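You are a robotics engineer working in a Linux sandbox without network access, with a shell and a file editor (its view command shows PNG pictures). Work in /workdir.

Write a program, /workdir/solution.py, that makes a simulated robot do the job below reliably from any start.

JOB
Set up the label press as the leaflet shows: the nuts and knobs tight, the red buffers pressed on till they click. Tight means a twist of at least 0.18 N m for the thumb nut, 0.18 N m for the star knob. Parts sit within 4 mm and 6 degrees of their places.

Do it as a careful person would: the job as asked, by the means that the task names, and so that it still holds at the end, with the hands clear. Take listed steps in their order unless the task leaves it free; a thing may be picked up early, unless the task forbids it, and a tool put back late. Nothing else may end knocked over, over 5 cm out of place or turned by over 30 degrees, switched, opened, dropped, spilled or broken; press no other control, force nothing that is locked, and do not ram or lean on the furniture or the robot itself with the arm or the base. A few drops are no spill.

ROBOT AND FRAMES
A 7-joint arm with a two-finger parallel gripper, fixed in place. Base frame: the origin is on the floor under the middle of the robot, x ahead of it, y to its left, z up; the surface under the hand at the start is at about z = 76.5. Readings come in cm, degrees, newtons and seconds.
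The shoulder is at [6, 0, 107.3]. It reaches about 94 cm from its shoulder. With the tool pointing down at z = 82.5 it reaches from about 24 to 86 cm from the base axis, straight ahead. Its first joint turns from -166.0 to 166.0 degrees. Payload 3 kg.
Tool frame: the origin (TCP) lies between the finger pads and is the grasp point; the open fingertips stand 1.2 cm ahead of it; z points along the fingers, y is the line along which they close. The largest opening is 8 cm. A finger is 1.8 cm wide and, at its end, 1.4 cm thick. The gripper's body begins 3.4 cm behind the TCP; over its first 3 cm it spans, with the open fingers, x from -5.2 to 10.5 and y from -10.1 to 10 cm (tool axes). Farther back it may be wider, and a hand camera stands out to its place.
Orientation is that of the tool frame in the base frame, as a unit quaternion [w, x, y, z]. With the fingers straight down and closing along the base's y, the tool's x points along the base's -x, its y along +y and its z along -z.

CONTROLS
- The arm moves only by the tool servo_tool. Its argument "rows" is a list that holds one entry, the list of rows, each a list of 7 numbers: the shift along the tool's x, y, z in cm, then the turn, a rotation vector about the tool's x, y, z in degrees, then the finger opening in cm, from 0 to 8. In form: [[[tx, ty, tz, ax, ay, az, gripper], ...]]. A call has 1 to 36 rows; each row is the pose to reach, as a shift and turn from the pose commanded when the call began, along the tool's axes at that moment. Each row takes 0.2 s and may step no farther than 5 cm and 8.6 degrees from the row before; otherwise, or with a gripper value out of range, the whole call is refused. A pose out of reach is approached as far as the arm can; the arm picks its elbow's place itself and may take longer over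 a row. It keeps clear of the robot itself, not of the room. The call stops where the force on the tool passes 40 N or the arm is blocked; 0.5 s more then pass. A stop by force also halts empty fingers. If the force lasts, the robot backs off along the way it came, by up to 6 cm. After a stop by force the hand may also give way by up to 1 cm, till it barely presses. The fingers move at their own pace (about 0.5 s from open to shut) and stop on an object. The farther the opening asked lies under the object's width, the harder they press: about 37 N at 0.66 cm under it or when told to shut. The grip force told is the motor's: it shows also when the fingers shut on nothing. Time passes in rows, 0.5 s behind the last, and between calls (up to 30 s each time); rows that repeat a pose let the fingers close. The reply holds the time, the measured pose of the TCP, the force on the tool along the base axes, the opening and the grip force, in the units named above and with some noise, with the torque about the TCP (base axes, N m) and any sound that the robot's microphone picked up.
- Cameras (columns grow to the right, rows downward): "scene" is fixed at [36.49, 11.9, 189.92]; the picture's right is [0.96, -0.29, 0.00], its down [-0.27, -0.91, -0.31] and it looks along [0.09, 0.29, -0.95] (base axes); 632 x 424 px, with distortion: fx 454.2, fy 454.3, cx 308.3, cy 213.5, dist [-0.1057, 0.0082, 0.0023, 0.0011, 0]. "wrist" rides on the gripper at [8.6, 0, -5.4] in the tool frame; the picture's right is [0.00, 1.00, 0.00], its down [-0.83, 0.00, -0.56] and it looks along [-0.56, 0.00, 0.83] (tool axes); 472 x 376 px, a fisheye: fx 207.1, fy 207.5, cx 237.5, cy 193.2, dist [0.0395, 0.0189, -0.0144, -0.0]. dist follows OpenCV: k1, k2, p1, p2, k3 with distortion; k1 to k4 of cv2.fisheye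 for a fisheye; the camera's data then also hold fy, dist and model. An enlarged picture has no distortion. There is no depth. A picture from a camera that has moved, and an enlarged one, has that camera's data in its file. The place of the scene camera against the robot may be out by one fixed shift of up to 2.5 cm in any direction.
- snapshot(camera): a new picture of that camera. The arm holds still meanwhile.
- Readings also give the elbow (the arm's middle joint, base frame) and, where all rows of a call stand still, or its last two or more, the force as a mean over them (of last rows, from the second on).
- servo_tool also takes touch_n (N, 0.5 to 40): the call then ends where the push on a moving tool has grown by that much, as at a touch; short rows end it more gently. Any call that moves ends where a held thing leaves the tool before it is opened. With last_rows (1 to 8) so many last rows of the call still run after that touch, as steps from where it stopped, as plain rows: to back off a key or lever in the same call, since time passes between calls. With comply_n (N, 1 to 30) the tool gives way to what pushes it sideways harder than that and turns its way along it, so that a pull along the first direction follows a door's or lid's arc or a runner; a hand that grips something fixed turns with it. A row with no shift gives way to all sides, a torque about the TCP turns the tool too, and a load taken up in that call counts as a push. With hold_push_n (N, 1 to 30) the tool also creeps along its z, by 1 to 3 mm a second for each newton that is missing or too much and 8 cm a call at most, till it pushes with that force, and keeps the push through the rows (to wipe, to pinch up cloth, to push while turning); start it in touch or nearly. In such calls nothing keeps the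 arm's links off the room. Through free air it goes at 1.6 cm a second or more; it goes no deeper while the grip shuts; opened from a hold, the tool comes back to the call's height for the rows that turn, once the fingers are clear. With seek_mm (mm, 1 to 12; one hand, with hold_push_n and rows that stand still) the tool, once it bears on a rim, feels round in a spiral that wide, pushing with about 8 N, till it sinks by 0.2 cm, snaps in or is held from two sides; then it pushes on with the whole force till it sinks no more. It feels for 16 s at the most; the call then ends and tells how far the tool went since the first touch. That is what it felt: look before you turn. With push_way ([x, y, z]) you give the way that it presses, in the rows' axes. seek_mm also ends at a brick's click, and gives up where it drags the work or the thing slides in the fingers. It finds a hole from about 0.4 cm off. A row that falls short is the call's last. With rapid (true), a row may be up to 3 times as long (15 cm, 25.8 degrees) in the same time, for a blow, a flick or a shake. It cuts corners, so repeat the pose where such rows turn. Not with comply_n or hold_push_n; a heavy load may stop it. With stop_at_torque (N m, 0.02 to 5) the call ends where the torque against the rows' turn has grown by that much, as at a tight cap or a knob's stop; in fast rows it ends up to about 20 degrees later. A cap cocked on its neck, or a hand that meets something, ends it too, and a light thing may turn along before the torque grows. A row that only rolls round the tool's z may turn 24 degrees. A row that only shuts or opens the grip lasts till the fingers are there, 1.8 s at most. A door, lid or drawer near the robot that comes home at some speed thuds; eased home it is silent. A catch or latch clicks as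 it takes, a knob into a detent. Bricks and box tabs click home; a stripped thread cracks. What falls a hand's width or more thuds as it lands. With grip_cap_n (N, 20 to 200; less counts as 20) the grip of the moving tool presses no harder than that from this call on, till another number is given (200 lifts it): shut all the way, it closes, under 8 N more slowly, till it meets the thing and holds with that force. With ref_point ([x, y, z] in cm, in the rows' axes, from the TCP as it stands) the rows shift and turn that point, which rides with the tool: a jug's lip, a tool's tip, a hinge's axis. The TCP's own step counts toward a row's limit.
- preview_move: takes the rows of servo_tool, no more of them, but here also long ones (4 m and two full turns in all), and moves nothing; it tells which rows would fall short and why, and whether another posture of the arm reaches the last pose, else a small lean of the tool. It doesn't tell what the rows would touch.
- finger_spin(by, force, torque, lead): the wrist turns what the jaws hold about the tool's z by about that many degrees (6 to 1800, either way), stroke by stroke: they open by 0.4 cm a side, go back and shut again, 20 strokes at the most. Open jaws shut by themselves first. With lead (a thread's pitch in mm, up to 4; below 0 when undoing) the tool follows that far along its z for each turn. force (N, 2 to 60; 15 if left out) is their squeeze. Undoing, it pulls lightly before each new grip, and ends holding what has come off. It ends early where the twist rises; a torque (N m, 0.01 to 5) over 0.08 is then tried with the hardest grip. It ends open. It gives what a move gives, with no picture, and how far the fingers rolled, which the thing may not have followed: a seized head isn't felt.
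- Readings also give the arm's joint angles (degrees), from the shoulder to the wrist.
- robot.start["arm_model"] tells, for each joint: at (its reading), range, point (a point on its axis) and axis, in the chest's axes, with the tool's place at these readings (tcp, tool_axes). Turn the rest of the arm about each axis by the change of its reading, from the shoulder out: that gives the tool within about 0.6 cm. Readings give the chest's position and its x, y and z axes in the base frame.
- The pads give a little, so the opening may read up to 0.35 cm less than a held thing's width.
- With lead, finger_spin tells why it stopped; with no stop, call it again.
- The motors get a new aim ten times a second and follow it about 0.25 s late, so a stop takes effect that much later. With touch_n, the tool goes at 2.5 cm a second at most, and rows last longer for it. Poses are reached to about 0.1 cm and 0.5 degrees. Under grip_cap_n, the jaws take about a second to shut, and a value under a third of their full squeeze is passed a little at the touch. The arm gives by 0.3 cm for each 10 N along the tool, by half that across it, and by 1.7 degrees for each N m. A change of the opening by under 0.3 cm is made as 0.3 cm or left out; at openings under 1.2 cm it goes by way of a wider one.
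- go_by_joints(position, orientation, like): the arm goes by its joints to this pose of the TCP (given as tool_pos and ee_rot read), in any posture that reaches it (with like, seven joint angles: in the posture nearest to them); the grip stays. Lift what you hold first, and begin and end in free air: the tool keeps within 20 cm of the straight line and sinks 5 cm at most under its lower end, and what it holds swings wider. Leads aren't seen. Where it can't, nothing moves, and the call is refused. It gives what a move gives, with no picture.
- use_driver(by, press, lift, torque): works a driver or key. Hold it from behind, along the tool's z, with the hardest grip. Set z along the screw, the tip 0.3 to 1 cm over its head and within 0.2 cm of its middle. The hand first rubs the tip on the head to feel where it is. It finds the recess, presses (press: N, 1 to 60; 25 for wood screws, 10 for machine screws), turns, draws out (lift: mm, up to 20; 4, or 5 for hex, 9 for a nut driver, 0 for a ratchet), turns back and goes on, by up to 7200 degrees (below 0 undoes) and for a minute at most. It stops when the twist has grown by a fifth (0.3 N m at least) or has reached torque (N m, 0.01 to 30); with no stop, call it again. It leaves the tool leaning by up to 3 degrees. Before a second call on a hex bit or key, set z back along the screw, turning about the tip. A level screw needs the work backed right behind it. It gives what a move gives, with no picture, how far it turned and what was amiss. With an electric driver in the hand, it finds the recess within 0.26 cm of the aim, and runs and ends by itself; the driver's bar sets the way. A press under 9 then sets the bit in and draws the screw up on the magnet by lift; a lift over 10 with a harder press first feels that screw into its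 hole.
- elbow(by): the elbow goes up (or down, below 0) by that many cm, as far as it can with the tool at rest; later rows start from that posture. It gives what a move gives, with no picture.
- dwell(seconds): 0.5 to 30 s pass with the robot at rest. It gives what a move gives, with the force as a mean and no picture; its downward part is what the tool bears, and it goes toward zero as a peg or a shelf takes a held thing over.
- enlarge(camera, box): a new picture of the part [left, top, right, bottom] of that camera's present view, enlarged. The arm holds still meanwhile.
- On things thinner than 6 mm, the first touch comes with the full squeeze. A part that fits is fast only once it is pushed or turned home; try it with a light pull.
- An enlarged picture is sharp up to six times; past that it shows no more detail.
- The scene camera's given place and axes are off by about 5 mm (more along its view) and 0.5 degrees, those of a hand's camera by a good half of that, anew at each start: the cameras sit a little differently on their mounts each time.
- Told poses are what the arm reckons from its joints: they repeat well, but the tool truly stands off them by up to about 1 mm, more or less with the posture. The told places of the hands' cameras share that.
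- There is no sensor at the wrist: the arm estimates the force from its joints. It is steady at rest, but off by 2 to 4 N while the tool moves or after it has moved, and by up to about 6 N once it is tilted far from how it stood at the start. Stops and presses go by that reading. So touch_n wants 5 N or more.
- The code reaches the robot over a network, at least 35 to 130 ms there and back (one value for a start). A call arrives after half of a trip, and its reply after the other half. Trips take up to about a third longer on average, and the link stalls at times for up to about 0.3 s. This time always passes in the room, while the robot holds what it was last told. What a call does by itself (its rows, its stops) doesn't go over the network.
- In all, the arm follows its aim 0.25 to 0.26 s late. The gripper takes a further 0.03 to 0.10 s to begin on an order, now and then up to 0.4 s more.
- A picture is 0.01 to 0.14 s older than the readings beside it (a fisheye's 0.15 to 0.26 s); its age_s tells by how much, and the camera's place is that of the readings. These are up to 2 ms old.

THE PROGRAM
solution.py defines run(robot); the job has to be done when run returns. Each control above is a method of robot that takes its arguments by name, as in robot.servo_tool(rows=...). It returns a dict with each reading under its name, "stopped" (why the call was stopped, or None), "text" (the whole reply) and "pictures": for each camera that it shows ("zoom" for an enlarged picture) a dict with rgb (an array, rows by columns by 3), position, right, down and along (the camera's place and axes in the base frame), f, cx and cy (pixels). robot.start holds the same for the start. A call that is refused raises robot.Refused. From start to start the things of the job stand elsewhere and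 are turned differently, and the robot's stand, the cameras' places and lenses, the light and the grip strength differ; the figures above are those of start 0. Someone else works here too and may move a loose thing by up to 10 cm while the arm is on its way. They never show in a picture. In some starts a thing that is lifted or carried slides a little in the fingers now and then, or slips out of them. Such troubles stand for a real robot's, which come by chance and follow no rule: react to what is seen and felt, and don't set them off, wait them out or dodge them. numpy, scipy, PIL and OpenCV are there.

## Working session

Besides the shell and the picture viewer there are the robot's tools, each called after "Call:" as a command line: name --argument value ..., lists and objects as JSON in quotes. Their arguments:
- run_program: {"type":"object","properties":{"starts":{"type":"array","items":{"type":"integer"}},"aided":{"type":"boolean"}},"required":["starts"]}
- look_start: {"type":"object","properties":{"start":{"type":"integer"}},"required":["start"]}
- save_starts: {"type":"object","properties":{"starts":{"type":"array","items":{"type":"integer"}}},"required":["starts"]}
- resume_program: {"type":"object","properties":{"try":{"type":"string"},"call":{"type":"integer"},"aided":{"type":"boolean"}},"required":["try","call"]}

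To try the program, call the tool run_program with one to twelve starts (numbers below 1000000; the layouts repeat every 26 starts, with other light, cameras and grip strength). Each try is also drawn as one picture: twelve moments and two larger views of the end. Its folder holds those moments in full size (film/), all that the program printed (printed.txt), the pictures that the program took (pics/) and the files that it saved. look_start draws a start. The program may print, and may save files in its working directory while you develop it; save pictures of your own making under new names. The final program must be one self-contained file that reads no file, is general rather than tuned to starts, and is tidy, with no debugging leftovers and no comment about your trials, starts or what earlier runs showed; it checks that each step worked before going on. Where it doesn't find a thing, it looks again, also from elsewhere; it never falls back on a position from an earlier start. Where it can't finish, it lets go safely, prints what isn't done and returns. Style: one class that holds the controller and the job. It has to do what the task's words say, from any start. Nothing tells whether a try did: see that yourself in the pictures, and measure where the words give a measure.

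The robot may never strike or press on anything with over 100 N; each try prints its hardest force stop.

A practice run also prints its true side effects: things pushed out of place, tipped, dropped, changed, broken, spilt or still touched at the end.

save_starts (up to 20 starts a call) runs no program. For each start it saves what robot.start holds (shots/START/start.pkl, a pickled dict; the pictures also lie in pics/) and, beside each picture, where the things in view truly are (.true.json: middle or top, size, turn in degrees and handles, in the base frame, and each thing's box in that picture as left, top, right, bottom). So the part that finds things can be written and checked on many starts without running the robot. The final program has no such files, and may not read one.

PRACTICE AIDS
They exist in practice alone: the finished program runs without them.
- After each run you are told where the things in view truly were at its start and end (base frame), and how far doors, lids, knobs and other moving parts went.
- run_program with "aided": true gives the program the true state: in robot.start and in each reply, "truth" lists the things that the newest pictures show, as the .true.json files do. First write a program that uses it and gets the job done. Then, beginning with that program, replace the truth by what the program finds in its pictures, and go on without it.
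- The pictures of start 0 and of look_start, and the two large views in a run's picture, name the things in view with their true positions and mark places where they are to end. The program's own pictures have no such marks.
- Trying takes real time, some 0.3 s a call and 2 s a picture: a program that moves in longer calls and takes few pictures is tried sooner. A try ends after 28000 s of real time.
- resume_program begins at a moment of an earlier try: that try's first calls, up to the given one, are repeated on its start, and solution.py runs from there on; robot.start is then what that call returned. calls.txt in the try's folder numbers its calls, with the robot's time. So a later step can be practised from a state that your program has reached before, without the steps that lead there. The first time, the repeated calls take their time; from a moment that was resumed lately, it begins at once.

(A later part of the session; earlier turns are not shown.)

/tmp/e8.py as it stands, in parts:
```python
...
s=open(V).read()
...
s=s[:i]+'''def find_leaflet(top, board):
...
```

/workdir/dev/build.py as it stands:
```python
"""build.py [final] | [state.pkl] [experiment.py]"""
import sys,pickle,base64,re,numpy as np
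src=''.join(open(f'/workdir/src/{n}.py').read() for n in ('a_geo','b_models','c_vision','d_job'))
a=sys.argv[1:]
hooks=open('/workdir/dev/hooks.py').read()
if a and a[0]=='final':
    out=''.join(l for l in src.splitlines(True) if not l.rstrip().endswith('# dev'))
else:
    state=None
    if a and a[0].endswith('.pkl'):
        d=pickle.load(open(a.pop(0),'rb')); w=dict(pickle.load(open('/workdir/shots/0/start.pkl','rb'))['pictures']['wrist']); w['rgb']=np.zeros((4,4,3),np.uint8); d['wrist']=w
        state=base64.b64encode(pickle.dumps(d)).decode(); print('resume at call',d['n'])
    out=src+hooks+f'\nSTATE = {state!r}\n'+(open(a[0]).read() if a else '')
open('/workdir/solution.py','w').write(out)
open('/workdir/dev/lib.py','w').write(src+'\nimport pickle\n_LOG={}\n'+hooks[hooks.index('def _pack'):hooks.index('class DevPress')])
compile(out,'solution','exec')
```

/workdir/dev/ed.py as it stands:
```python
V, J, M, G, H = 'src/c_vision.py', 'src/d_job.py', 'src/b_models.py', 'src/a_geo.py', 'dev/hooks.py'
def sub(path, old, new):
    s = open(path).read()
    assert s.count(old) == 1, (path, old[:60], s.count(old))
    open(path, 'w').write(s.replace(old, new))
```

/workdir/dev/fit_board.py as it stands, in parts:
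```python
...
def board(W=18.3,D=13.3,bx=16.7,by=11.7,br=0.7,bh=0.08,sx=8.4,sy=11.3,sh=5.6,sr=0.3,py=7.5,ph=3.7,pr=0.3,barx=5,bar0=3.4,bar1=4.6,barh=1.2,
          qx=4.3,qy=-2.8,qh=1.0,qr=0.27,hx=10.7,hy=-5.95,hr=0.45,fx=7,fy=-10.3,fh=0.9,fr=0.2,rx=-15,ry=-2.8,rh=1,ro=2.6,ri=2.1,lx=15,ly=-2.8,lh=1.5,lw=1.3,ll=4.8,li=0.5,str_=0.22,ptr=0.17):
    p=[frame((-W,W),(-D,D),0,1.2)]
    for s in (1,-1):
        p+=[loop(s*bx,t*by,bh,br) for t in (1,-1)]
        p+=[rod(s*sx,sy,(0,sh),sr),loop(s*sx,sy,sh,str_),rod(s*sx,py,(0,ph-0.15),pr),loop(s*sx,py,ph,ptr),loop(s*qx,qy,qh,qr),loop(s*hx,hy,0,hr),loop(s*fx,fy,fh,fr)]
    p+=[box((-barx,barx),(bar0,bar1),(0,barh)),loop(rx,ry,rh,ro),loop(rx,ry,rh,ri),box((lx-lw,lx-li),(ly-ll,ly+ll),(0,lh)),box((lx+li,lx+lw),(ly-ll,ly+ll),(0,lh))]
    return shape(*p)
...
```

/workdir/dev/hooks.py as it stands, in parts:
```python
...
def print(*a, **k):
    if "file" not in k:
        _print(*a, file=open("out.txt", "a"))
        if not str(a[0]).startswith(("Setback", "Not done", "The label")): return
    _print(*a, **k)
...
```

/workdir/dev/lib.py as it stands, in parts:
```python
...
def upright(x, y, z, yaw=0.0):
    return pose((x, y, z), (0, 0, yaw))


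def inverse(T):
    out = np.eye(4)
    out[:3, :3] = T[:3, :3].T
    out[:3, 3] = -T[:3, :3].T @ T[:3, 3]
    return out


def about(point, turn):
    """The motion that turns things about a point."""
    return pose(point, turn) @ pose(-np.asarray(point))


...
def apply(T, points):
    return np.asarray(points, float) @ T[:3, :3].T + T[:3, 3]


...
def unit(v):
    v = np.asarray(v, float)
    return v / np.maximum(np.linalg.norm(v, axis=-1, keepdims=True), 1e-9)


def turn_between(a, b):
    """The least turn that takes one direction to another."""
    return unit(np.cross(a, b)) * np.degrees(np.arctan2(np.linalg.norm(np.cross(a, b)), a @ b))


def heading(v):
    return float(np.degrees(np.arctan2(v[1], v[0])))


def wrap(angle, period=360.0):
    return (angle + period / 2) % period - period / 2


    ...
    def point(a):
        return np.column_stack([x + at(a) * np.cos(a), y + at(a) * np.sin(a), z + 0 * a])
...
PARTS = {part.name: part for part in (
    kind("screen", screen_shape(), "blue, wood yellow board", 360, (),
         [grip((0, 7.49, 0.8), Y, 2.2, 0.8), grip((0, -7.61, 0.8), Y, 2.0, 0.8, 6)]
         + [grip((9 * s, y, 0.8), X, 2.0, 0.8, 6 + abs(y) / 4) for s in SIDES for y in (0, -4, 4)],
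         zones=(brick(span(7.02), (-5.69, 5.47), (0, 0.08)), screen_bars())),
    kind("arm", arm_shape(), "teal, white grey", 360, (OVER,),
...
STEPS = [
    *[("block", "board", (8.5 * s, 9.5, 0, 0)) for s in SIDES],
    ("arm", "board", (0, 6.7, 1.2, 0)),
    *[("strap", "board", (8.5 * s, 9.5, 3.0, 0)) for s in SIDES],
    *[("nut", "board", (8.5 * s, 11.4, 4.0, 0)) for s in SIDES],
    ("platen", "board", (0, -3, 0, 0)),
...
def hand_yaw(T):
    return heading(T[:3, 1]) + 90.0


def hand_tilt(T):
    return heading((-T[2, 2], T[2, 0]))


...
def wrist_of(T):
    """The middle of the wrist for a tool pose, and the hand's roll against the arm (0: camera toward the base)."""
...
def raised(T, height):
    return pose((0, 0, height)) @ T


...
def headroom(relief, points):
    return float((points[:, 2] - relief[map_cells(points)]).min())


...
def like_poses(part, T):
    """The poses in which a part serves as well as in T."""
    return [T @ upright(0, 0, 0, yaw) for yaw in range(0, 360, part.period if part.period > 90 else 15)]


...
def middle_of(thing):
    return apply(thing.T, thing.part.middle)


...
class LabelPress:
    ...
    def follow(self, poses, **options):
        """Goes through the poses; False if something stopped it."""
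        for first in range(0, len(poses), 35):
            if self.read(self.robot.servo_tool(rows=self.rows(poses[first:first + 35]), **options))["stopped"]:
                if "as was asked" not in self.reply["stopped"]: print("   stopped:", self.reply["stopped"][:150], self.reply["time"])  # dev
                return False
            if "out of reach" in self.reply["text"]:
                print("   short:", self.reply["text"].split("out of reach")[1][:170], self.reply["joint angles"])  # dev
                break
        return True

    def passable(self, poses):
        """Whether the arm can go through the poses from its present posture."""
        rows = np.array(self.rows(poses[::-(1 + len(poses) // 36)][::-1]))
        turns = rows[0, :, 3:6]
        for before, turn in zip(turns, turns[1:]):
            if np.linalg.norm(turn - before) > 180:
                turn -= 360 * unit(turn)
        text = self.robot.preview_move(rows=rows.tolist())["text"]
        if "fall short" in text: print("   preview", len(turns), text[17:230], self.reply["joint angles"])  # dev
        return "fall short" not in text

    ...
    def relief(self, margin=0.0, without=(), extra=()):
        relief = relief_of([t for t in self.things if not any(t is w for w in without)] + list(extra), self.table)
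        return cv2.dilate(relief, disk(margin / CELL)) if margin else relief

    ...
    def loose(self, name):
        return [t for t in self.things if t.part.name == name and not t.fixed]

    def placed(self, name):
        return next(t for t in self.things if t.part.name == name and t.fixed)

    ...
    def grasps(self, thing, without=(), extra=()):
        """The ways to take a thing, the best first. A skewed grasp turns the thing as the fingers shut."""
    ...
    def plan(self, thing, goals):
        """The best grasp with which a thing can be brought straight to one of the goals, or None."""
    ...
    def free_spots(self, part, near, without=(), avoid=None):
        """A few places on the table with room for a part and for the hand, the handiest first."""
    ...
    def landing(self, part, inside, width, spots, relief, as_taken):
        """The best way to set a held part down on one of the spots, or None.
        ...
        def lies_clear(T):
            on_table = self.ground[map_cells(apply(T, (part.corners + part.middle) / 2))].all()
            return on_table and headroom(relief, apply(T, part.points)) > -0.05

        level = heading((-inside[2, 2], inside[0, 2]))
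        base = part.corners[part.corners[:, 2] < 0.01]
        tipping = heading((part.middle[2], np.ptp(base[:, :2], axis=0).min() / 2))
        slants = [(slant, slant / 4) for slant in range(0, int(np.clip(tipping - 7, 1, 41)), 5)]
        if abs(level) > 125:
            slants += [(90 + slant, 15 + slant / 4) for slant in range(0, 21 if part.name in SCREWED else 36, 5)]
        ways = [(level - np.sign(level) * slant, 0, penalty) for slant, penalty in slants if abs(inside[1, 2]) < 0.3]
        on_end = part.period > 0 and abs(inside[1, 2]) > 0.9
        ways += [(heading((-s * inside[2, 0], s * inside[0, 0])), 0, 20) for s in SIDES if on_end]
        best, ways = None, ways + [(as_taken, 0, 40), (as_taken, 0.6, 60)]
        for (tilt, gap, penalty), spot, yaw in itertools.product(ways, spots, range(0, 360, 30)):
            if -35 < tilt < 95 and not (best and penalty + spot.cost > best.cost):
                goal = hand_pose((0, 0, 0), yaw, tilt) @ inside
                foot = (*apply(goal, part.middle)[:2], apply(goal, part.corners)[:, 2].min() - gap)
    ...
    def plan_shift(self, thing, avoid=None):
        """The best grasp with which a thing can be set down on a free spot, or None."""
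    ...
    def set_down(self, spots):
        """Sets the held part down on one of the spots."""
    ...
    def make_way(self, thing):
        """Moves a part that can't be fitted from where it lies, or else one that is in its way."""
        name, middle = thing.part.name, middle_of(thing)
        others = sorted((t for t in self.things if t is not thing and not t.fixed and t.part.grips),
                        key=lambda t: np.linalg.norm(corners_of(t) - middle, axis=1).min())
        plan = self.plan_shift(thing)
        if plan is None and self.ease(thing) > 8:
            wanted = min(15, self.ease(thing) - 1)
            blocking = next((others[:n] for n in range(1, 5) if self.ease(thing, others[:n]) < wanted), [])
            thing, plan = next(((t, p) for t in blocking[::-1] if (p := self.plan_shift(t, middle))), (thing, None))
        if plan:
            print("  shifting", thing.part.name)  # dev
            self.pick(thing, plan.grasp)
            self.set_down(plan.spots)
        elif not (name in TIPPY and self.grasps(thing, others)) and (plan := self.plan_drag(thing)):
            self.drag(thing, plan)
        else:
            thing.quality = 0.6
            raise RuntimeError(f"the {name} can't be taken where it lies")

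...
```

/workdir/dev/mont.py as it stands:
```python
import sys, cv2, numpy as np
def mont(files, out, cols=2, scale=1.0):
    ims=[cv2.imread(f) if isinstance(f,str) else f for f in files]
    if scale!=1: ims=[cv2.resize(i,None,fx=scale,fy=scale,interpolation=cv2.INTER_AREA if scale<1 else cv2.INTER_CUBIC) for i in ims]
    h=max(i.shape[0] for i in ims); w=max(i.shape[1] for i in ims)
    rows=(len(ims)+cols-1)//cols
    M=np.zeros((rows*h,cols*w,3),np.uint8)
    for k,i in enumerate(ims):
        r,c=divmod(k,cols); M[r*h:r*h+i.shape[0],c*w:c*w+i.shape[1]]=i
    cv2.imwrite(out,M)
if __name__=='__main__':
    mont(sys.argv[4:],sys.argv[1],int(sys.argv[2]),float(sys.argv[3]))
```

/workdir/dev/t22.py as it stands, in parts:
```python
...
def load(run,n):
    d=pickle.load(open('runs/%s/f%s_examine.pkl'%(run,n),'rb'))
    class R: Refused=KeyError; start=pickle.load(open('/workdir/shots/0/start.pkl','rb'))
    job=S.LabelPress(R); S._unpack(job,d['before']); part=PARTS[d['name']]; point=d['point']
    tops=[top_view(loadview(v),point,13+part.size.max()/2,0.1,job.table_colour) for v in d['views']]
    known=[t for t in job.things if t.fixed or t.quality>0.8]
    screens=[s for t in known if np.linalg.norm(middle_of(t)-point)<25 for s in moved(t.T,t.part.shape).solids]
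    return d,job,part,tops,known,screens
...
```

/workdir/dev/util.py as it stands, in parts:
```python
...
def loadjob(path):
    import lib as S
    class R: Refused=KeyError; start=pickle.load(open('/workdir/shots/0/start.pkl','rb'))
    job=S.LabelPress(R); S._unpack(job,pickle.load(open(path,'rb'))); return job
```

View /workdir/dev/m1.png

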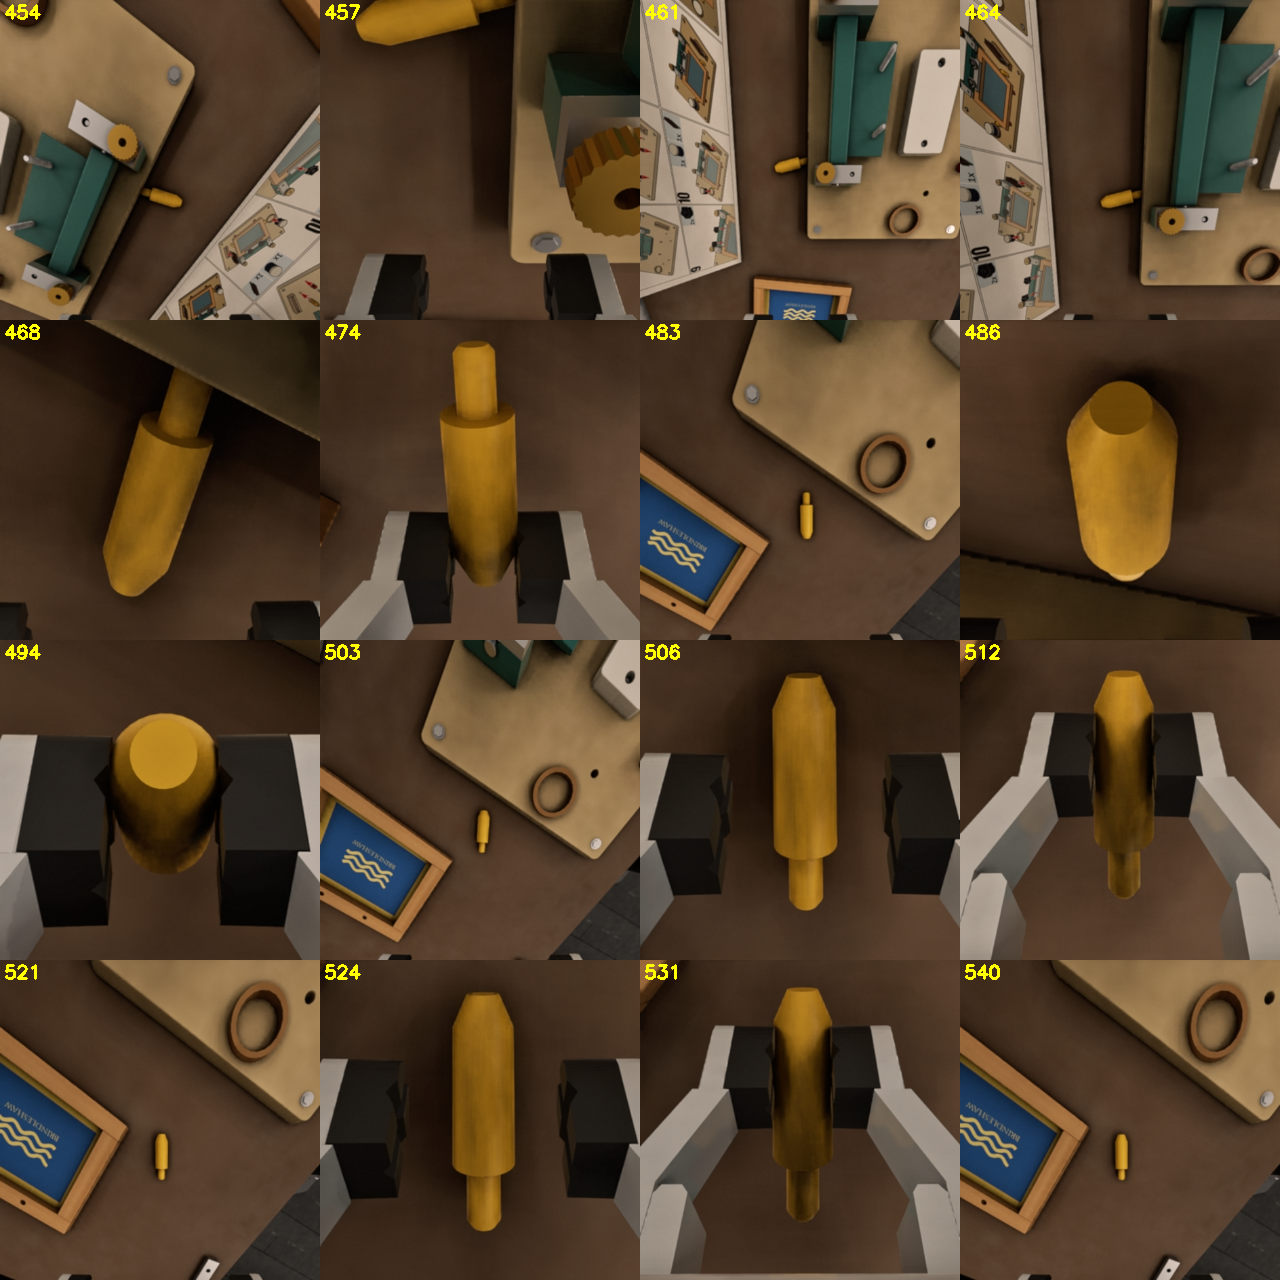

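```bash
cd /workdir && export OMP_NUM_THREADS=1 OPENBLAS_NUM_THREADS=1 && python3 dev/build.py >/dev/null && cat > dev/t28.py <<'E'
import sys,time; sys.path.insert(0,'dev')
from util import *
from lib import *
def make():
    job=loadjob('runs/031_start19/state_067_step1.pkl')
    keep=[t for t in job.things if t.part.name in ('board','leaflet','screen','clamp','pot','knob','stand','squeegee')]
    job.things=keep
    for name,host,place in STEPS[:10]+STEPS[10:11]:
        job.things.append(Record(part=PARTS[name],T=job.board.T@upright(*place),fixed=True,quality=1))
    job.done=11; job.shunned=[]
    return job
def lying(job,x,y,head):
    part=PARTS['peg']; T=upright(x,y,job.table,head)@part.rests[1].T
    T=upright(x,y,job.table,head+head-heading(T[:3,2]))@part.rests[1].T
    th=Record(part=part,T=T,fixed=False,quality=0.9); job.things.append(th); return th
if __name__=='__main__':
    job=make(); th=lying(job,58,35,-60); print(heading(th.T[:3,2]),middle_of(th))
    for g in job.grasps(th): print('  yaw %.0f tilt %.0f roll %.0f cost %.1f'%(hand_yaw(g.T),hand_tilt(g.T),wrist_of(g.T)[1],g.cost),g.hold.point)
    for i in range(4):
        p=job.plan_shift(th); g=p.grasp
        l=job.landing(th.part,g.inside,g.hold.width,p.spots,job.relief(0.3,without=[th]),hand_tilt(g.T))
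        print('grasp yaw %.0f tilt %.0f cost %.1f'%(hand_yaw(g.T),hand_tilt(g.T),g.cost),'-> landing',apply(l.goal,th.part.middle).round(1),l.goal[:3,2].round(2),round(l.cost,1),[ (s.point[:2].round(0),round(s.cost,1)) for s in p.spots])
        th.T=l.goal
E
python3 dev/t28.py
```

```text
-60.00000000000001 [58.         35.         75.21335033]
  yaw -60 tilt 0 roll 87 cost 0.5 [0.  0.  3.3]
  yaw 120 tilt 0 roll -93 cost 0.5 [0.  0.  3.3]
  yaw -60 tilt 10 roll 82 cost 1.7 [0.  0.  3.3]
  yaw -60 tilt -10 roll 92 cost 1.7 [0.  0.  3.3]
  yaw 120 tilt 10 roll -88 cost 1.7 [0.  0.  3.3]
  yaw 120 tilt -10 roll -98 cost 1.9 [0.  0.  3.3]
  yaw -60 tilt 0 roll 88 cost 2.5 [0.   0.   4.35]
  yaw 120 tilt 0 roll -92 cost 2.5 [0.   0.   4.35]
  yaw -60 tilt 20 roll 77 cost 2.7 [0.  0.  3.3]
  yaw 120 tilt 20 roll -83 cost 2.7 [0.  0.  3.3]
  yaw -60 tilt 25 roll 75 cost 3.3 [0.  0.  3.3]
  yaw 120 tilt 25 roll -81 cost 3.3 [0.  0.  3.3]
  yaw 120 tilt -20 roll -103 cost 3.3 [0.  0.  3.3]
  yaw -60 tilt 10 roll 83 cost 3.7 [0.   0.   4.35]
  yaw -60 tilt -10 roll 93 cost 3.7 [0.   0.   4.35]
  yaw 120 tilt 10 roll -87 cost 3.7 [0.   0.   4.35]
  yaw -60 tilt 30 roll 73 cost 3.8 [0.  0.  3.3]
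  yaw 120 tilt 30 roll -79 cost 3.8 [0.  0.  3.3]
  yaw 120 tilt -10 roll -97 cost 3.8 [0.   0.   4.35]
  yaw -60 tilt 35 roll 72 cost 4.3 [0.  0.  3.3]
  yaw 120 tilt 35 roll -77 cost 4.3 [0.  0.  3.3]
  yaw -60 tilt -20 roll 97 cost 4.3 [0.  0.  3.3]
  yaw -60 tilt 20 roll 78 cost 4.7 [0.   0.   4.35]
  yaw 120 tilt 20 roll -83 cost 4.7 [0.   0.   4.35]
  yaw -60 tilt 40 roll 70 cost 4.8 [0.  0.  3.3]
  yaw 120 tilt 40 roll -75 cost 4.8 [0.  0.  3.3]
  yaw 120 tilt -20 roll -102 cost 5.2 [0.   0.   4.35]
  yaw -60 tilt 25 roll 76 cost 5.3 [0.   0.   4.35]
  yaw 120 tilt 25 roll -80 cost 5.3 [0.   0.   4.35]
  yaw -60 tilt 45 roll 69 cost 5.4 [0.  0.  3.3]
  yaw 120 tilt 45 roll -73 cost 5.4 [0.  0.  3.3]
  yaw 210 tilt 0 roll -4 cost 5.5 [0.  0.  2.7]
  yaw 30 tilt 0 roll 176 cost 5.5 [0.  0.  2.7]
  yaw -60 tilt 30 roll 74 cost 5.8 [0.   0.   4.35]
  yaw 120 tilt 30 roll -78 cost 5.8 [0.   0.   4.35]
  yaw -60 tilt 35 roll 72 cost 6.3 [0.   0.   4.35]
  yaw 120 tilt 35 roll -76 cost 6.3 [0.   0.   4.35]
  yaw 210 tilt 10 roll -4 cost 6.7 [0.  0.  2.7]
  yaw 210 tilt -10 roll -4 cost 6.7 [0.  0.  2.7]
  yaw 30 tilt 10 roll 176 cost 6.7 [0.  0.  2.7]
  yaw 30 tilt -10 roll 176 cost 6.7 [0.  0.  2.7]
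  yaw -60 tilt 40 roll 71 cost 6.8 [0.   0.   4.35]
  yaw 120 tilt 40 roll -74 cost 6.8 [0.   0.   4.35]
  yaw -60 tilt 45 roll 69 cost 7.4 [0.   0.   4.35]
  yaw 120 tilt 45 roll -72 cost 7.4 [0.   0.   4.35]
  yaw 210 tilt 20 roll -4 cost 7.7 [0.  0.  2.7]
  yaw 210 tilt -20 roll -5 cost 7.7 [0.  0.  2.7]
  yaw 30 tilt 20 roll 175 cost 7.7 [0.  0.  2.7]
  yaw 210 tilt 25 roll -4 cost 8.3 [0.  0.  2.7]
  yaw 30 tilt 25 roll 174 cost 8.8 [0.  0.  2.7]
  yaw 210 tilt 30 roll -4 cost 8.8 [0.  0.  2.7]
  yaw 210 tilt -25 roll -6 cost 9.0 [0.  0.  2.7]
  yaw 30 tilt 30 roll 174 cost 10.3 [0.  0.  2.7]
grasp yaw -60 tilt 40 cost 4.8 -> landing [58.1 34.9 75.2] [ 0.5  -0.87  0.  ] 19.0 [(array([58., 35.]), np.float64(0.0)), (array([58., 41.]), np.float64(0.2)), (array([52., 35.]), np.float64(0.2)), (array([57., 29.]), np.float64(0.2)), (array([52., 42.]), np.float64(0.3)), (array([51., 29.]), np.float64(0.3))]
grasp yaw -60 tilt 40 cost 4.8 -> landing [58.1 34.9 75.2] [ 0.5  -0.87  0.  ] 19.0 [(array([58., 35.]), np.float64(0.0)), (array([58., 41.]), np.float64(0.2)), (array([52., 35.]), np.float64(0.2)), (array([57., 29.]), np.float64(0.2)), (array([52., 42.]), np.float64(0.3)), (array([51., 29.]), np.float64(0.3))]
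grasp yaw -60 tilt 35 cost 4.3 -> landing [58.1 34.9 75.2] [ 0.5  -0.87  0.  ] 18.5 [(array([58., 35.]), np.float64(0.0)), (array([58., 41.]), np.float64(0.2)), (array([52., 35.]), np.float64(0.2)), (array([57., 29.]), np.float64(0.2)), (array([52., 42.]), np.float64(0.3)), (array([51., 29.]), np.float64(0.3))]
grasp yaw -60 tilt 40 cost 4.8 -> landing [58.1 34.9 75.2] [ 0.5  -0.87 -0.  ] 19.0 [(array([58., 35.]), np.float64(0.0)), (array([58., 41.]), np.float64(0.2)), (array([52., 35.]), np.float64(0.2)), (array([57., 29.]), np.float64(0.2)), (array([52., 42.]), np.float64(0.3)), (array([51., 29.]), np.float64(0.3))]
```

```bash
cd /workdir && export OMP_NUM_THREADS=1 OPENBLAS_NUM_THREADS=1 && python3 - <<'E'
import sys; sys.path.insert(0,'dev')
from ed import *
sub(J,"        if abs(level) > 125:\n","        if min(abs(level), abs(wrap(level - as_taken))) > 125:\n")
sub(J,"""            self.set_down(plan.spots)
        elif""","""            self.shunned.append(plan.grasp.T)
            self.set_down(plan.spots)
        elif""")
E
python3 dev/build.py && python3 dev/t28.py | tail -4 | cut -c1-120; cat > dev/t29.py <<'E'
"""Does re-orienting converge? Ideal physics: a part set down falls to its nearest rest."""
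import sys,time; sys.path.insert(0,'dev')
from util import *
from lib import *
import random as rnd
seed=int(sys.argv[1]); rnd.seed(seed); rng=np.random.default_rng(seed); t_end=time.time()+float(sys.argv[2])
runs=[r for r in glob.glob('runs/02[678]_start*') if glob.glob(r+'/state_*_step17.pkl')]
def rest_of(part,T,table):
    up=T[2,:3]  # world up in the part's frame
    def cands():
        yield np.array([0,0,1.]),np.eye(4)
    if part.period in (0,72):
        lean=np.degrees(np.arccos(np.clip(up[2],-1,1)))
        base=part.corners[part.corners[:,2]<0.01]; tip=heading((part.middle[2],np.ptp(base[:,:2],axis=0).min()/2))
        want=np.array([0,0,1.]) if lean<tip else np.array([0,0,-1.]) if lean>135 else unit(up*(1,1,0))
    else:
        k=np.argmax(np.abs(up)*(1/part.size)**0.7); want=np.eye(3)[k]*np.sign(up[k])
    T=about(apply(T,part.middle),turn_between(T[:3,:3]@want,Z))@T
    return raised(T,table-apply(T,part.corners)[:,2].min())
names=sys.argv[3].split(',') if len(sys.argv)>3 else ['peg','peg','nut','buffer','knob','block','strap','pot','squeegee','clamp','platen']
while time.time()<t_end:
    name=rnd.choice(names); step=rnd.choice([i for i,s in enumerate(STEPS) if s[0]==name])
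    r=rnd.choice(runs); fs=sorted(glob.glob(r+'/state_*_step%d.pkl'%step))
    if not fs: continue
    job=loadjob(fs[0]); job.shunned=[]
    if not job.loose(name): continue
    th=job.loose(name)[0]; part=th.part; rest=rnd.choice(part.rests[1:])
    spots=job.free_spots(part,middle_of(th)+rng.normal(size=3)*20,[th])
    if not spots: continue
    p=rnd.choice(spots).point if rnd.random()<0.6 else np.array([*middle_of(th)[:2],job.table])
    th.T=upright(*p,rnd.uniform(0,360))@rest.T; th.quality=0.9
    if headroom(job.relief(without=[th]),apply(th.T,part.points))<-0.1: continue
    _,host,place=STEPS[step]; goals=like_poses(part,job.placed(host).T@upright(*place))
    log=[];t=time.time(); start=(middle_of(th).round(0),th.T[:3,2].round(1))
    for i in range(9):
        if job.plan(th,goals): log.append('FIT'); break
        pl=job.plan_shift(th)
        if not pl: log.append('NOSHIFT'); break
        g=pl.grasp; l=job.landing(part,g.inside,g.hold.width,pl.spots,job.relief(0.3,without=[th]),hand_tilt(g.T))
        job.shunned.append(g.T)
        th.T=rest_of(part,l.goal,job.table)
        log.append('%d>%d z%.0f c%.0f'%(hand_tilt(g.T),hand_tilt(l.goal@inverse(g.inside)),th.T[2,2],pl.cost))
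    print(name,r[5:],step,*start,'|',' | '.join(log),'%.0fs'%(time.time()-t),'' if log[-1]=='FIT' and len(log)<5 else '<<<<<<',flush=True)
E
(python3 dev/t29.py 1 200 > dev/o1.txt 2>&1 &) ; python3 dev/t29.py 2 200 > dev/o2.txt 2>&1; sleep 15; cat dev/o1.txt dev/o2.txt | grep -c FIT; cat dev/o1.txt dev/o2.txt | grep "<<<\|Error\|line"; cat dev/o1.txt dev/o2.txt | grep peg | head -20
```

```text
grasp yaw 120 tilt 0 cost 0.5 -> landing [58.1 34.9 75.2] [-0.5   0.87  0.  ] 40.1 [(array([58., 35.]), np.float64(0.0))
grasp yaw 120 tilt -20 cost 5.4 -> landing [58.1 34.9 77.2] [0. 0. 1.] 7.0 [(array([58., 35.]), np.float64(0.0)), (array
grasp yaw 240 tilt 0 cost 0.0 -> landing [58.1 34.9 77.2] [-0. -0.  1.] 0.1 [(array([58., 35.]), np.float64(0.1)), (arra
grasp yaw -90 tilt 0 cost 0.0 -> landing [58.1 34.9 77.2] [-0.  0.  1.] 0.1 [(array([58., 35.]), np.float64(0.1)), (arra
38
squeegee 026_start119 17 [84. 38. 75.] [-1.  -0.1  0. ] | NOSHIFT 0s <<<<<<
nut 027_start139 5 [59. 45. 75.] [-0.  0. -1.] | 0>0 z-1 c42 | 0>0 z-1 c44 | 0>0 z-1 c44 | 45>-24 z-0 c37 | -9>45 z1 c15 | FIT 14s <<<<<<
peg 028_start160 11 [62. 25. 75.] [ 0.8 -0.6  0. ] | -19>70 z1 c12 | FIT 4s 
peg 028_start159 10 [62. 44. 75.] [-0.7  0.7  0. ] | 0>0 z-0 c46 | -19>70 z1 c12 | FIT 5s 
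peg 026_start118 11 [23. 59. 75.] [0.4 0.9 0. ] | 0>0 z0 c41 | -19>70 z1 c12 | FIT 6s 
peg 027_start134 10 [80. 25. 75.] [-0.1 -1.   0. ] | 0>0 z-0 c48 | -19>70 z1 c12 | FIT 5s 
peg 028_start160 10 [76. 36. 75.] [ 0.9 -0.3  0. ] | 0>0 z0 c44 | -19>70 z1 c12 | FIT 4s 
peg 027_start135 11 [69. 13. 75.] [0.5 0.9 0. ] | 0>0 z0 c41 | -19>69 z1 c13 | FIT 4s 
peg 028_start160 11 [80. 25. 75.] [0.6 0.8 0. ] | 0>0 z0 c42 | -19>70 z1 c13 | FIT 4s 
peg 026_start119 10 [29. 62. 75.] [1.  0.2 0. ] | -19>70 z1 c12 | FIT 3s 
```

```bash
cd /workdir && export OMP_NUM_THREADS=1 OPENBLAS_NUM_THREADS=1 && cat > dev/t30.py <<'E'
import sys; sys.path.insert(0,'dev')
import pickle,glob,collections
from types import SimpleNamespace
cnt=collections.Counter()
for r in sorted(glob.glob('runs/02[1-8]_start*')):
    fs=sorted(glob.glob(r+'/f*_remeasure_arm.pkl'))
    if not fs: continue
    try: d=pickle.load(open(fs[0],'rb'))
    except Exception as e: continue
    for t in d.get('truth') or []:
        if 'nut' in t['name']:
            cnt[t['centre'][2]]+=1
            if t['centre'][2]!=81.2: print(r,t)
print(cnt)
E
python3 dev/t30.py | cut -c1-300; grep -h "firm" runs/028_start15[6-9]/out.txt | cut -c1-200 | head -8; awk '{print $1,$2,$4}' runs/036_start182/calls.txt | sed -n 170,330p | tr '\n' ';' | sed 's/servo_tool/S/g; s/preview_move/p/g; s/enlarge/E/g'
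```

```text
runs/021_start55 {'name': 'thumb nut', 'centre': [48.7, 43.8, 81.3], 'size': [2.6, 2.6, 1.5], 'yaw': -42.0, 'tilt': 0, 'foot_top_z': [80.5, 82.0]}
runs/024_start81 {'name': 'thumb nut', 'centre': [48.7, 43.8, 81.3], 'size': [2.6, 2.6, 1.5], 'yaw': -64.0, 'tilt': 0, 'foot_top_z': [80.5, 82.0]}
runs/026_start107 {'name': 'thumb nut', 'centre': [48.7, 43.8, 81.3], 'size': [2.6, 2.6, 1.5], 'yaw': -65.0, 'tilt': 0, 'foot_top_z': [80.5, 82.0]}
runs/026_start112 {'name': 'thumb nut', 'centre': [59.3, 33.2, 81.3], 'size': [2.6, 2.6, 1.5], 'yaw': -140.0, 'tilt': 0, 'foot_top_z': [80.5, 82.0]}
runs/026_start119 {'name': 'thumb nut', 'centre': [52.3, 40.2, 81.3], 'size': [2.6, 2.6, 1.5], 'yaw': -171.0, 'tilt': 0, 'foot_top_z': [80.5, 82.0]}
Counter({81.2: 97, 81.3: 5})
  confirm block support 0.90 [-0.03  0.1  -0.04] [-114, -114]
  confirm block support 1.00 [ 0.02 -0.06  0.27] []
  confirm block support 0.78 [-0.09  0.07  0.24] [-112, -112]
  confirm block support 0.74 [-0.06 -0.06 -0.33] [-54, -54]
  confirm arm support 0.87 [-0.05  0.04  0.18] [-550, -515]
  confirm arm support 0.84 [-0.05  0.04  0.16] [-471, -466]
  confirm strap support 1.00 [0.   0.05 0.02] []
  confirm strap support 1.00 [-0.04 -0.    0.1 ] []
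170 307.1 S;171 308.4 S;172 310.0 S;173 311.2 S;174 312.3 S;175 312.4 E;176 321.3 p;177 325.6 S;178 325.7 E;179 328.1 p;180 331.2 S;181 331.3 E;182 333.6 S;183 335.0 S;184 336.3 S;185 336.5 p;186 340.6 S;187 340.7 E;188 342.0 S;189 342.9 S;190 343.9 S;191 345.3 S;192 352.3 S;193 353.6 S;194 354.6 S;195 356.4 S;196 358.0 S;197 359.4 S;198 360.5 S;199 360.6 E;200 362.0 S;201 362.2 p;202 369.8 S;203 370.9 S;204 372.5 S;205 373.9 S;206 425.3 finger_spin;207 426.5 S;208 427.4 S;209 428.6 S;210 433.6 S;211 484.9 finger_spin;212 486.1 S;213 487.1 S;214 488.2 S;215 493.2 S;216 494.6 S;217 495.5 S;218 496.5 S;219 497.4 S;220 498.4 S;221 499.4 S;222 500.4 S;223 501.3 S;224 502.3 S;225 503.2 S;226 504.2 S;227 505.2 S;228 506.1 S;229 507.1 S;230 508.0 S;231 509.0 S;232 510.0 S;233 511.7 S;234 513.3 S;235 514.7 S;236 514.7 E;237 518.3 p;238 521.5 S;239 521.5 E;240 522.6 p;241 528.5 S;242 528.6 E;243 531.1 S;244 532.7 S;245 534.1 S;246 534.2 p;247 537.4 S;248 537.4 E;249 538.7 S;250 539.9 S;251 540.8 S;252 542.6 S;253 549.5 S;254 550.9 S;255 551.9 S;256 554.1 S;257 555.6 S;258 557.0 S;259 558.2 S;260 558.2 E;261 559.7 S;262 559.9 p;263 567.6 S;264 568.8 S;265 570.3 S;266 571.9 S;267 624.1 finger_spin;268 625.3 S;269 626.5 S;270 627.7 S;271 632.5 S;272 684.1 finger_spin;273 685.3 S;274 686.5 S;275 687.6 S;276 692.4 S;277 693.7 S;278 694.7 S;279 695.6 S;280 696.6 S;281 697.6 S;282 698.5 S;283 699.5 S;284 700.5 S;285 701.4 S;286 702.4 S;287 703.3 S;288 704.3 S;289 705.2 S;290 706.2 S;291 707.1 S;292 708.2 S;293 709.1 S;294 710.1 S;295 711.1 S;296 712.1 S;297 713.0 S;298 714.0 S;299 714.9 S;300 715.9 S;301 716.9 S;302 717.8 S;303 718.8 S;304 720.6 S;305 722.2 S;306 723.5 S;307 723.6 E;308 731.5 p;309 734.9 S;310 734.9 E;311 736.5 p;312 739.4 S;313 739.5 E;314 741.5 S;315 742.9 S;316 744.2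 S;317 744.4 p;318 748.3 S;319 748.4 E;320 749.5 S;321 750.4 S;322 751.4 S;323 754.1 S;324 755.5 S;325 757.1 S;326 758.3 S;327 759.4 S;328 759.5 E;329 766.5 p;330 768.9 S;
```

```bash
cd /workdir && for r in 024_start81 026_start107 026_start112 026_start119 028_start156; do echo "== $r"; awk '/TIGHTEN 5/,/STEP 7/' runs/$r/out.txt | grep -v "pick\|confirm\|width\|in hand\|over:" | cut -c1-330; done
```

```text
== 024_start81
TIGHTEN 5 t 403.3 call 215
   spin: at [-0.17  0.09  1.6 ] [41.6, 32.3, 4.2, 113.0, -5.0, 35.3, 14.5] ['fingers rolled: 880.0', 'strokes: 6'] 469.6
   spin: at [-0.17  0.08  1.65] [38.7, 32.4, 7.0, 112.9, -6.4, 35.7, 14.7] ['fingers rolled: 880.0', 'strokes: 6'] 529.9
   firm [2.34, 2.34, 2.34, 2.34, 2.34, 2.34, 2.34, 2.34, 2.34, 2.34, 2.45] [0.04, -0.08, -0.14, 0.08, 0.04, -0.08, 0.04, 0.22, 0.22, 0.14, 0.18] [-1.4, -3.7, 0.8] 36.4
   placed support 0.87 [ 0.18 -0.14  0.01] [ 0.4  0.4 -0. ]
STEP 6 nut t 556.4 call 247 cpu 74
  shifting nut
   lowered: gap 0.01 off [-0.   -0.07] [ 0.   0.1 -0.1] F [-1.6, -1.8, -0.7] 
STEP 6 nut t 589.5 call 265 cpu 78
   lowered: gap 0.61 off [-0.01  0.09] [-0.3  0.   0.1] F [0.7, -0.1, -0.2] 
   rolled: gap 0.51 off [-0.02 -0.03] F [-1.9, -1.4, 7.0]
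   pulled: rise 0.01 F [0.7, 2.1, -2.7]
   placed support 0.93 [-0.08 -0.07  0.47] [ -0.3  -0.6 104.1]
TIGHTEN 6 t 628.8 call 289
   spin: at [-0.06  0.08  1.51] [54.2, 35.8, 7.3, 107.3, -7.9, 37.0, 15.7] ['fingers rolled: 880.0', 'strokes: 6'] 695.0
   spin: at [-0.09  0.04  1.56] [53.5, 35.9, 8.0, 106.9, -6.9, 38.0, 15.0] ['fingers rolled: 880.0', 'strokes: 6'] 755.2
   firm [2.48, 2.48, 2.48, 2.48, 2.48, 2.48, 2.48, 2.48, 2.48, 2.48, 2.48, 2.48, 2.48, 2.48, 2.48, 2.48, 2.48, 2.48, 2.48, 2.45, 2.38, 2.34, 2.34, 2.34, 2.38, 2.45] [-0.1, -0.12, -0.14, -0.1, -0.06, -0.15, -0.04, -0.1, -0.05, -0.08, -0.14, -0.19, -0.16, -0.11, -0.16, 0.09, 0.05, 0.02, -0.01, -0.01, -0.22, 0.13, 0.22, 0.24, 0.49,
   placed support 0.93 [-0.07 -0.11 -0.06] [-0.  -0.4  0. ]
STEP 7 platen t 797.7 call 336 cpu 82
== 026_start107
TIGHTEN 5 t 359.4 call 190
   spin: at [-0.1   0.02  1.53] [36.9, 32.9, 8.9, 112.5, -7.7, 35.9, 14.8] ['fingers rolled: 880.0', 'strokes: 6'] 425.6
   spin: at [-0.13  0.02  1.42] [39.0, 32.5, 6.8, 113.6, -5.9, 33.8, 14.5] ['fingers rolled: 880.0', 'strokes: 6'] 485.4
   firm [2.34, 2.34, 2.34, 2.34, 2.34, 2.34, 2.34, 2.34, 2.34, 2.34, 2.34, 2.34, 2.34, 2.34, 2.35, 2.42, 2.46] [0.09, 0.02, -0.05, 0.09, 0.03, 0.01, 0.04, 0.08, 0.13, 0.25, 0.14, 0.13, 0.31, 0.13, 0.36, 0.21, 0.33] [-4.7, 0.7, 0.6] 32.9
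   placed support 0.92 [ 0.07 -0.09 -0.02] [ 0.6  0.2 -0. ]
STEP 6 nut t 517.1 call 228 cpu 66
  shifting nut
   lowered: gap 0.04 off [ 0.04 -0.02] [0.1 0.1 0.3] F [0.2, 0.1, 1.8] 
STEP 6 nut t 552.0 call 246 cpu 72
   lowered: gap 0.51 off [-0.02  0.01] [ 0.3 -0.1  0.3] F [-1.6, -2.2, 1.1] 
   rolled: gap 0.40 off [-0.11 -0.  ] F [-1.7, -6.3, 5.4]
   pulled: rise 0.00 F [-1.2, -4.8, -4.9]
   placed support 0.96 [0.06 0.01 0.48] [5.000e-01 1.000e-01 1.039e+02]
TIGHTEN 6 t 592.0 call 270
   spin: at [-0.09  0.03  1.55] [54.4, 35.9, 7.2, 107.0, -7.2, 37.6, 15.4] ['fingers rolled: 880.0', 'strokes: 6'] 657.4
   spin: at [-0.12 -0.02  1.49] [53.3, 35.9, 8.3, 107.3, -7.4, 37.1, 14.8] ['fingers rolled: 880.0', 'strokes: 6'] 717.4
   firm [2.34, 2.34, 2.34, 2.34, 2.34, 2.34, 2.34, 2.34, 2.34, 2.34, 2.34, 2.34, 2.34, 2.34, 2.34, 2.34, 2.34, 2.34, 2.34, 2.34, 2.34, 2.34, 2.34, 2.37, 2.45] [0.04, 0.09, 0.02, 0.11, 0.0, 0.05, -0.1, -0.01, 0.0, 0.0, 0.09, 0.04, 0.0, 0.02, 0.17, 0.1, -0.05, 0.11, 0.17, 0.16, 0.11, 0.23, 0.24, 0.23, 0.46] [-2.1, -0.3, 0.1] 32.8
   placed support 0.92 [ 0.07  0.05 -0.05] [0.3 0.2 0. ]
STEP 7 platen t 756.4 call 316 cpu 77
== 026_start112
TIGHTEN 5 t 372.0 call 209
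   spin: at [-0.07  0.09  1.65] [30.5, 34.1, 1.6, 109.6, -2.6, 36.1, 12.2] ['fingers rolled: 880.0', 'strokes: 6'] 436.5
   spin: at [-0.06  0.07  1.55] [25.3, 34.5, 6.7, 109.4, -5.4, 36.4, 13.6] ['fingers rolled: 880.0', 'strokes: 6'] 495.6
   firm [2.51, 2.51, 2.51, 2.49, 2.45, 2.35, 2.34, 2.34, 2.34, 2.34, 2.34, 2.39, 2.46] [0.21, 0.23, 0.16, 0.31, 0.19, 0.07, 0.16, 0.4, 0.26, 0.22, 0.59, 0.48, 0.2] [-2.6, -2.2, -1.2] 29.2
   placed support 0.91 [ 0.18 -0.04 -0.04] [-0.   0.5  0. ]
STEP 6 nut t 522.3 call 243 cpu 77
   lowered: gap 0.77 off [0.06 0.07] [-0.2  0.4 -0.3] F [0.5, 1.4, 0.4] 
   rolled: gap 0.68 off [-0.06  0.11] F [-0.5, 2.1, 2.3]
   pulled: rise 0.00 F [1.9, 5.1, -5.7]
   placed support 0.94 [ 0.07 -0.01  0.48] [ 0.6 -0.5 96. ]
TIGHTEN 6 t 566.5 call 267
   spin: at [-0.07 -0.02  1.66] [42.9, 32.2, 4.6, 113.4, -3.4, 34.5, 12.5] ['fingers rolled: 880.0', 'strokes: 6'] 631.2
   spin: at [-0.11 -0.01  1.62] [40.4, 32.4, 7.2, 113.3, -6.4, 34.8, 14.6] ['fingers rolled: 880.0', 'strokes: 6'] 690.6
   firm [2.35, 2.35, 2.35, 2.35, 2.35, 2.35, 2.35, 2.35, 2.35, 2.35, 2.35, 2.35, 2.35, 2.35, 2.35, 2.35, 2.35, 2.35, 2.35, 2.35, 2.35, 2.35, 2.44, 2.51] [0.32, 0.21, 0.2, 0.16, 0.16, 0.2, 0.1, 0.08, 0.11, 0.29, -0.02, 0.13, 0.23, 0.16, 0.06, 0.09, 0.16, 0.19, 0.37, 0.18, 0.5, 0.54, 0.38, 0.29] [-1.8, 2.9, -0.4] 28.5
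   placed support 0.89 [ 0.07  0.   -0.03] [ 0.3  0.2 -0. ]
STEP 7 platen t 728.0 call 312 cpu 85
== 026_start119
TIGHTEN 5 t 358.3 call 213
   spin: at [-0.1   0.01  1.53] [40.8, 32.4, 0.3, 113.2, -0.7, 34.2, 11.0] ['fingers rolled: 880.0', 'strokes: 6'] 423.8
   spin: at [-0.05  0.07  1.51] [34.3, 32.9, 6.8, 112.3, -6.1, 35.8, 15.1] ['fingers rolled: 880.0', 'strokes: 6'] 483.9
   firm [2.5, 2.5, 2.5, 2.5, 2.5, 2.5, 2.5, 2.48, 2.5, 2.48, 2.44, 2.37, 2.31, 2.33, 2.33, 2.33, 2.34, 2.39, 2.43] [0.12, 0.19, 0.27, 0.29, 0.31, 0.3, 0.36, 0.27, 0.39, 0.58, 0.08, 0.11, 0.23, 0.59, 0.63, 0.53, 0.44, 0.27, 0.3] [-6.7, -1.1, 2.5] 39.8
   placed support 0.88 [ 0.14 -0.07 -0.05] [ 0.4  0.5 -0. ]
STEP 6 nut t 517.4 call 253 cpu 56
   lowered: gap 0.59 off [-0.09  0.12] [-0.1  0.   0.2] F [-2.6, -2.0, -0.7] 
   rolled: gap 0.50 off [-0.07  0.15] F [-6.2, -3.1, 5.8]
   pulled: rise 0.00 F [-1.4, 1.8, -4.8]
   placed support 0.93 [-0.05  0.03  0.47] [  0.5  -0.4 104.3]
TIGHTEN 6 t 558.0 call 277
   spin: at [-0.07  0.04  1.47] [48.0, 34.4, 8.9, 109.9, -7.2, 36.4, 14.6] ['fingers rolled: 880.0', 'strokes: 6'] 623.6
   spin: at [-0.08  0.02  1.61] [49.9, 34.0, 7.0, 110.4, -6.5, 35.8, 15.2] ['fingers rolled: 880.0', 'strokes: 6'] 683.5
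   firm [2.34, 2.34, 2.34, 2.34, 2.34, 2.34, 2.34, 2.34, 2.34, 2.34, 2.34, 2.34, 2.34, 2.34, 2.34, 2.34, 2.34, 2.34, 2.34, 2.34, 2.34, 2.34, 2.38, 2.46] [0.17, 0.08, 0.22, 0.23, 0.14, 0.19, 0.28, 0.15, 0.14, 0.33, 0.15, 0.18, 0.16, 0.16, 0.21, 0.23, 0.14, 0.24, 0.05, 0.37, 0.46, 0.46, 0.74, 0.4] [-4.7, 1.1, 0.3] 40.1
   placed support 0.93 [ 0.09 -0.1  -0.04] [ 0.5 -0.   0. ]
STEP 7 platen t 722.0 call 322 cpu 60
== 028_start156
TIGHTEN 5 t 507.2 call 264
   spin: at [-0.09  0.02  1.67] [40.5, 38.7, 5.5, 101.6, -5.4, 39.3, 14.2] ['fingers rolled: 880.0', 'strokes: 6'] 572.5
   spin: at [-0.1   0.03  1.7 ] [39.5, 38.9, 6.5, 101.0, -5.4, 40.3, 13.6] ['fingers rolled: 880.0', 'strokes: 6'] 631.6
   firm [2.33, 2.33, 2.33, 2.33, 2.33, 2.33, 2.33, 2.33, 2.33, 2.33, 2.33, 2.33, 2.33, 2.33, 2.33, 2.33, 2.33, 2.33, 2.33, 2.33, 2.33, 2.33, 2.33, 2.37, 2.44] [0.03, 0.0, 0.04, 0.0, -0.03, -0.02, -0.02, 0.0, -0.05, -0.03, -0.02, 0.01, -0.02, 0.1, 0.03, 0.02, 0.06, 0.12, 0.15, 0.2, 0.26, 0.26, 0.34, 0.5, 0.29] [-3.2, 1.8, 0.7] 31
   placed support 0.91 [ 0.07 -0.08 -0.02] [ 0.3 -0.1  0. ]
STEP 6 nut t 670.2 call 310 cpu 112
   lowered: gap 0.61 off [0.08 0.03] [0.5 0.  0.3] F [-2.3, -1.7, -0.5] 
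   rolled: gap 0.54 off [-0.06 -0.01] F [-5.1, -5.6, 5.9]
   pulled: rise 0.00 F [-3.5, -2.8, -1.8]
   placed support 0.95 [-0.03 -0.05  0.52] [ 5.00e-01 -1.00e-01  1.04e+02]
TIGHTEN 6 t 714.6 call 334
   spin: at [-0.08  0.05  1.61] [51.5, 43.0, 9.7, 94.0, -9.4, 44.0, 16.0] ['fingers rolled: 880.0', 'strokes: 6'] 779.7
   spin: at [-0.11  0.05  1.73] [48.1, 43.3, 13.6, 93.9, -12.2, 44.5, 17.7] ['fingers rolled: 880.0', 'strokes: 6'] 839.2
   not firm [2.52, 2.52, 2.52, 2.52, 2.52, 2.52, 2.52, 2.52, 2.52, 2.52, 2.52, 2.52, 2.52, 2.52, 2.52, 2.52, 2.52, 2.52, 2.52, 2.52, 2.52, 2.52, 2.52, 2.52, 2.52, 2.52, 2.52, 2.52, 2.52, 2.52, 2.52, 2.52] [0.0, 0.07, 0.14, 0.03, 0.06, 0.16, 0.15, 0.04, 0.11, 0.07, 0.11, 0.12, 0.03, 0.06, 0.0, 0.05, 0.06, 0.1, 0.1, 0.03, 0.05, -0
   spin: at [-0.08  0.06  1.85] [47.7, 43.3, 14.1, 93.9, -13.1, 44.6, 17.7] ['fingers rolled: 880.0', 'strokes: 6'] 947.1
   firm [2.48, 2.44, 2.33, 2.33, 2.33, 2.44] [0.09, 0.06, -0.15, 0.2, 0.27, 0.23] [-0.8, -0.4, -1.5] 31.2
   placed support 0.90 [0.13 0.12 0.03] [-0.7  0.2 -0. ]
STEP 7 platen t 967.0 call 401 cpu 117
```

```bash
cd /workdir && export OMP_NUM_THREADS=1 OPENBLAS_NUM_THREADS=1 && python3 dev/build.py final && python3 dev/tidy.py; wc -l solution.py; diff solution.py final_036.py; ls
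```

```text
checked 1922 lines
1922 solution.py
1484c1484
<         if min(abs(level), abs(wrap(level - as_taken))) > 125:
---
>         if abs(level) > 125:
1848d1847
<             self.shunned.append(plan.grasp.T)
__pycache__
dev
final_030.py
final_035.py
final_036.py
pics
runs
shots
solution.py
src
src_bak_017
src_bak_021
src_bak_024
src_bak_027
src_bak_029
src_bak_036
start0
```

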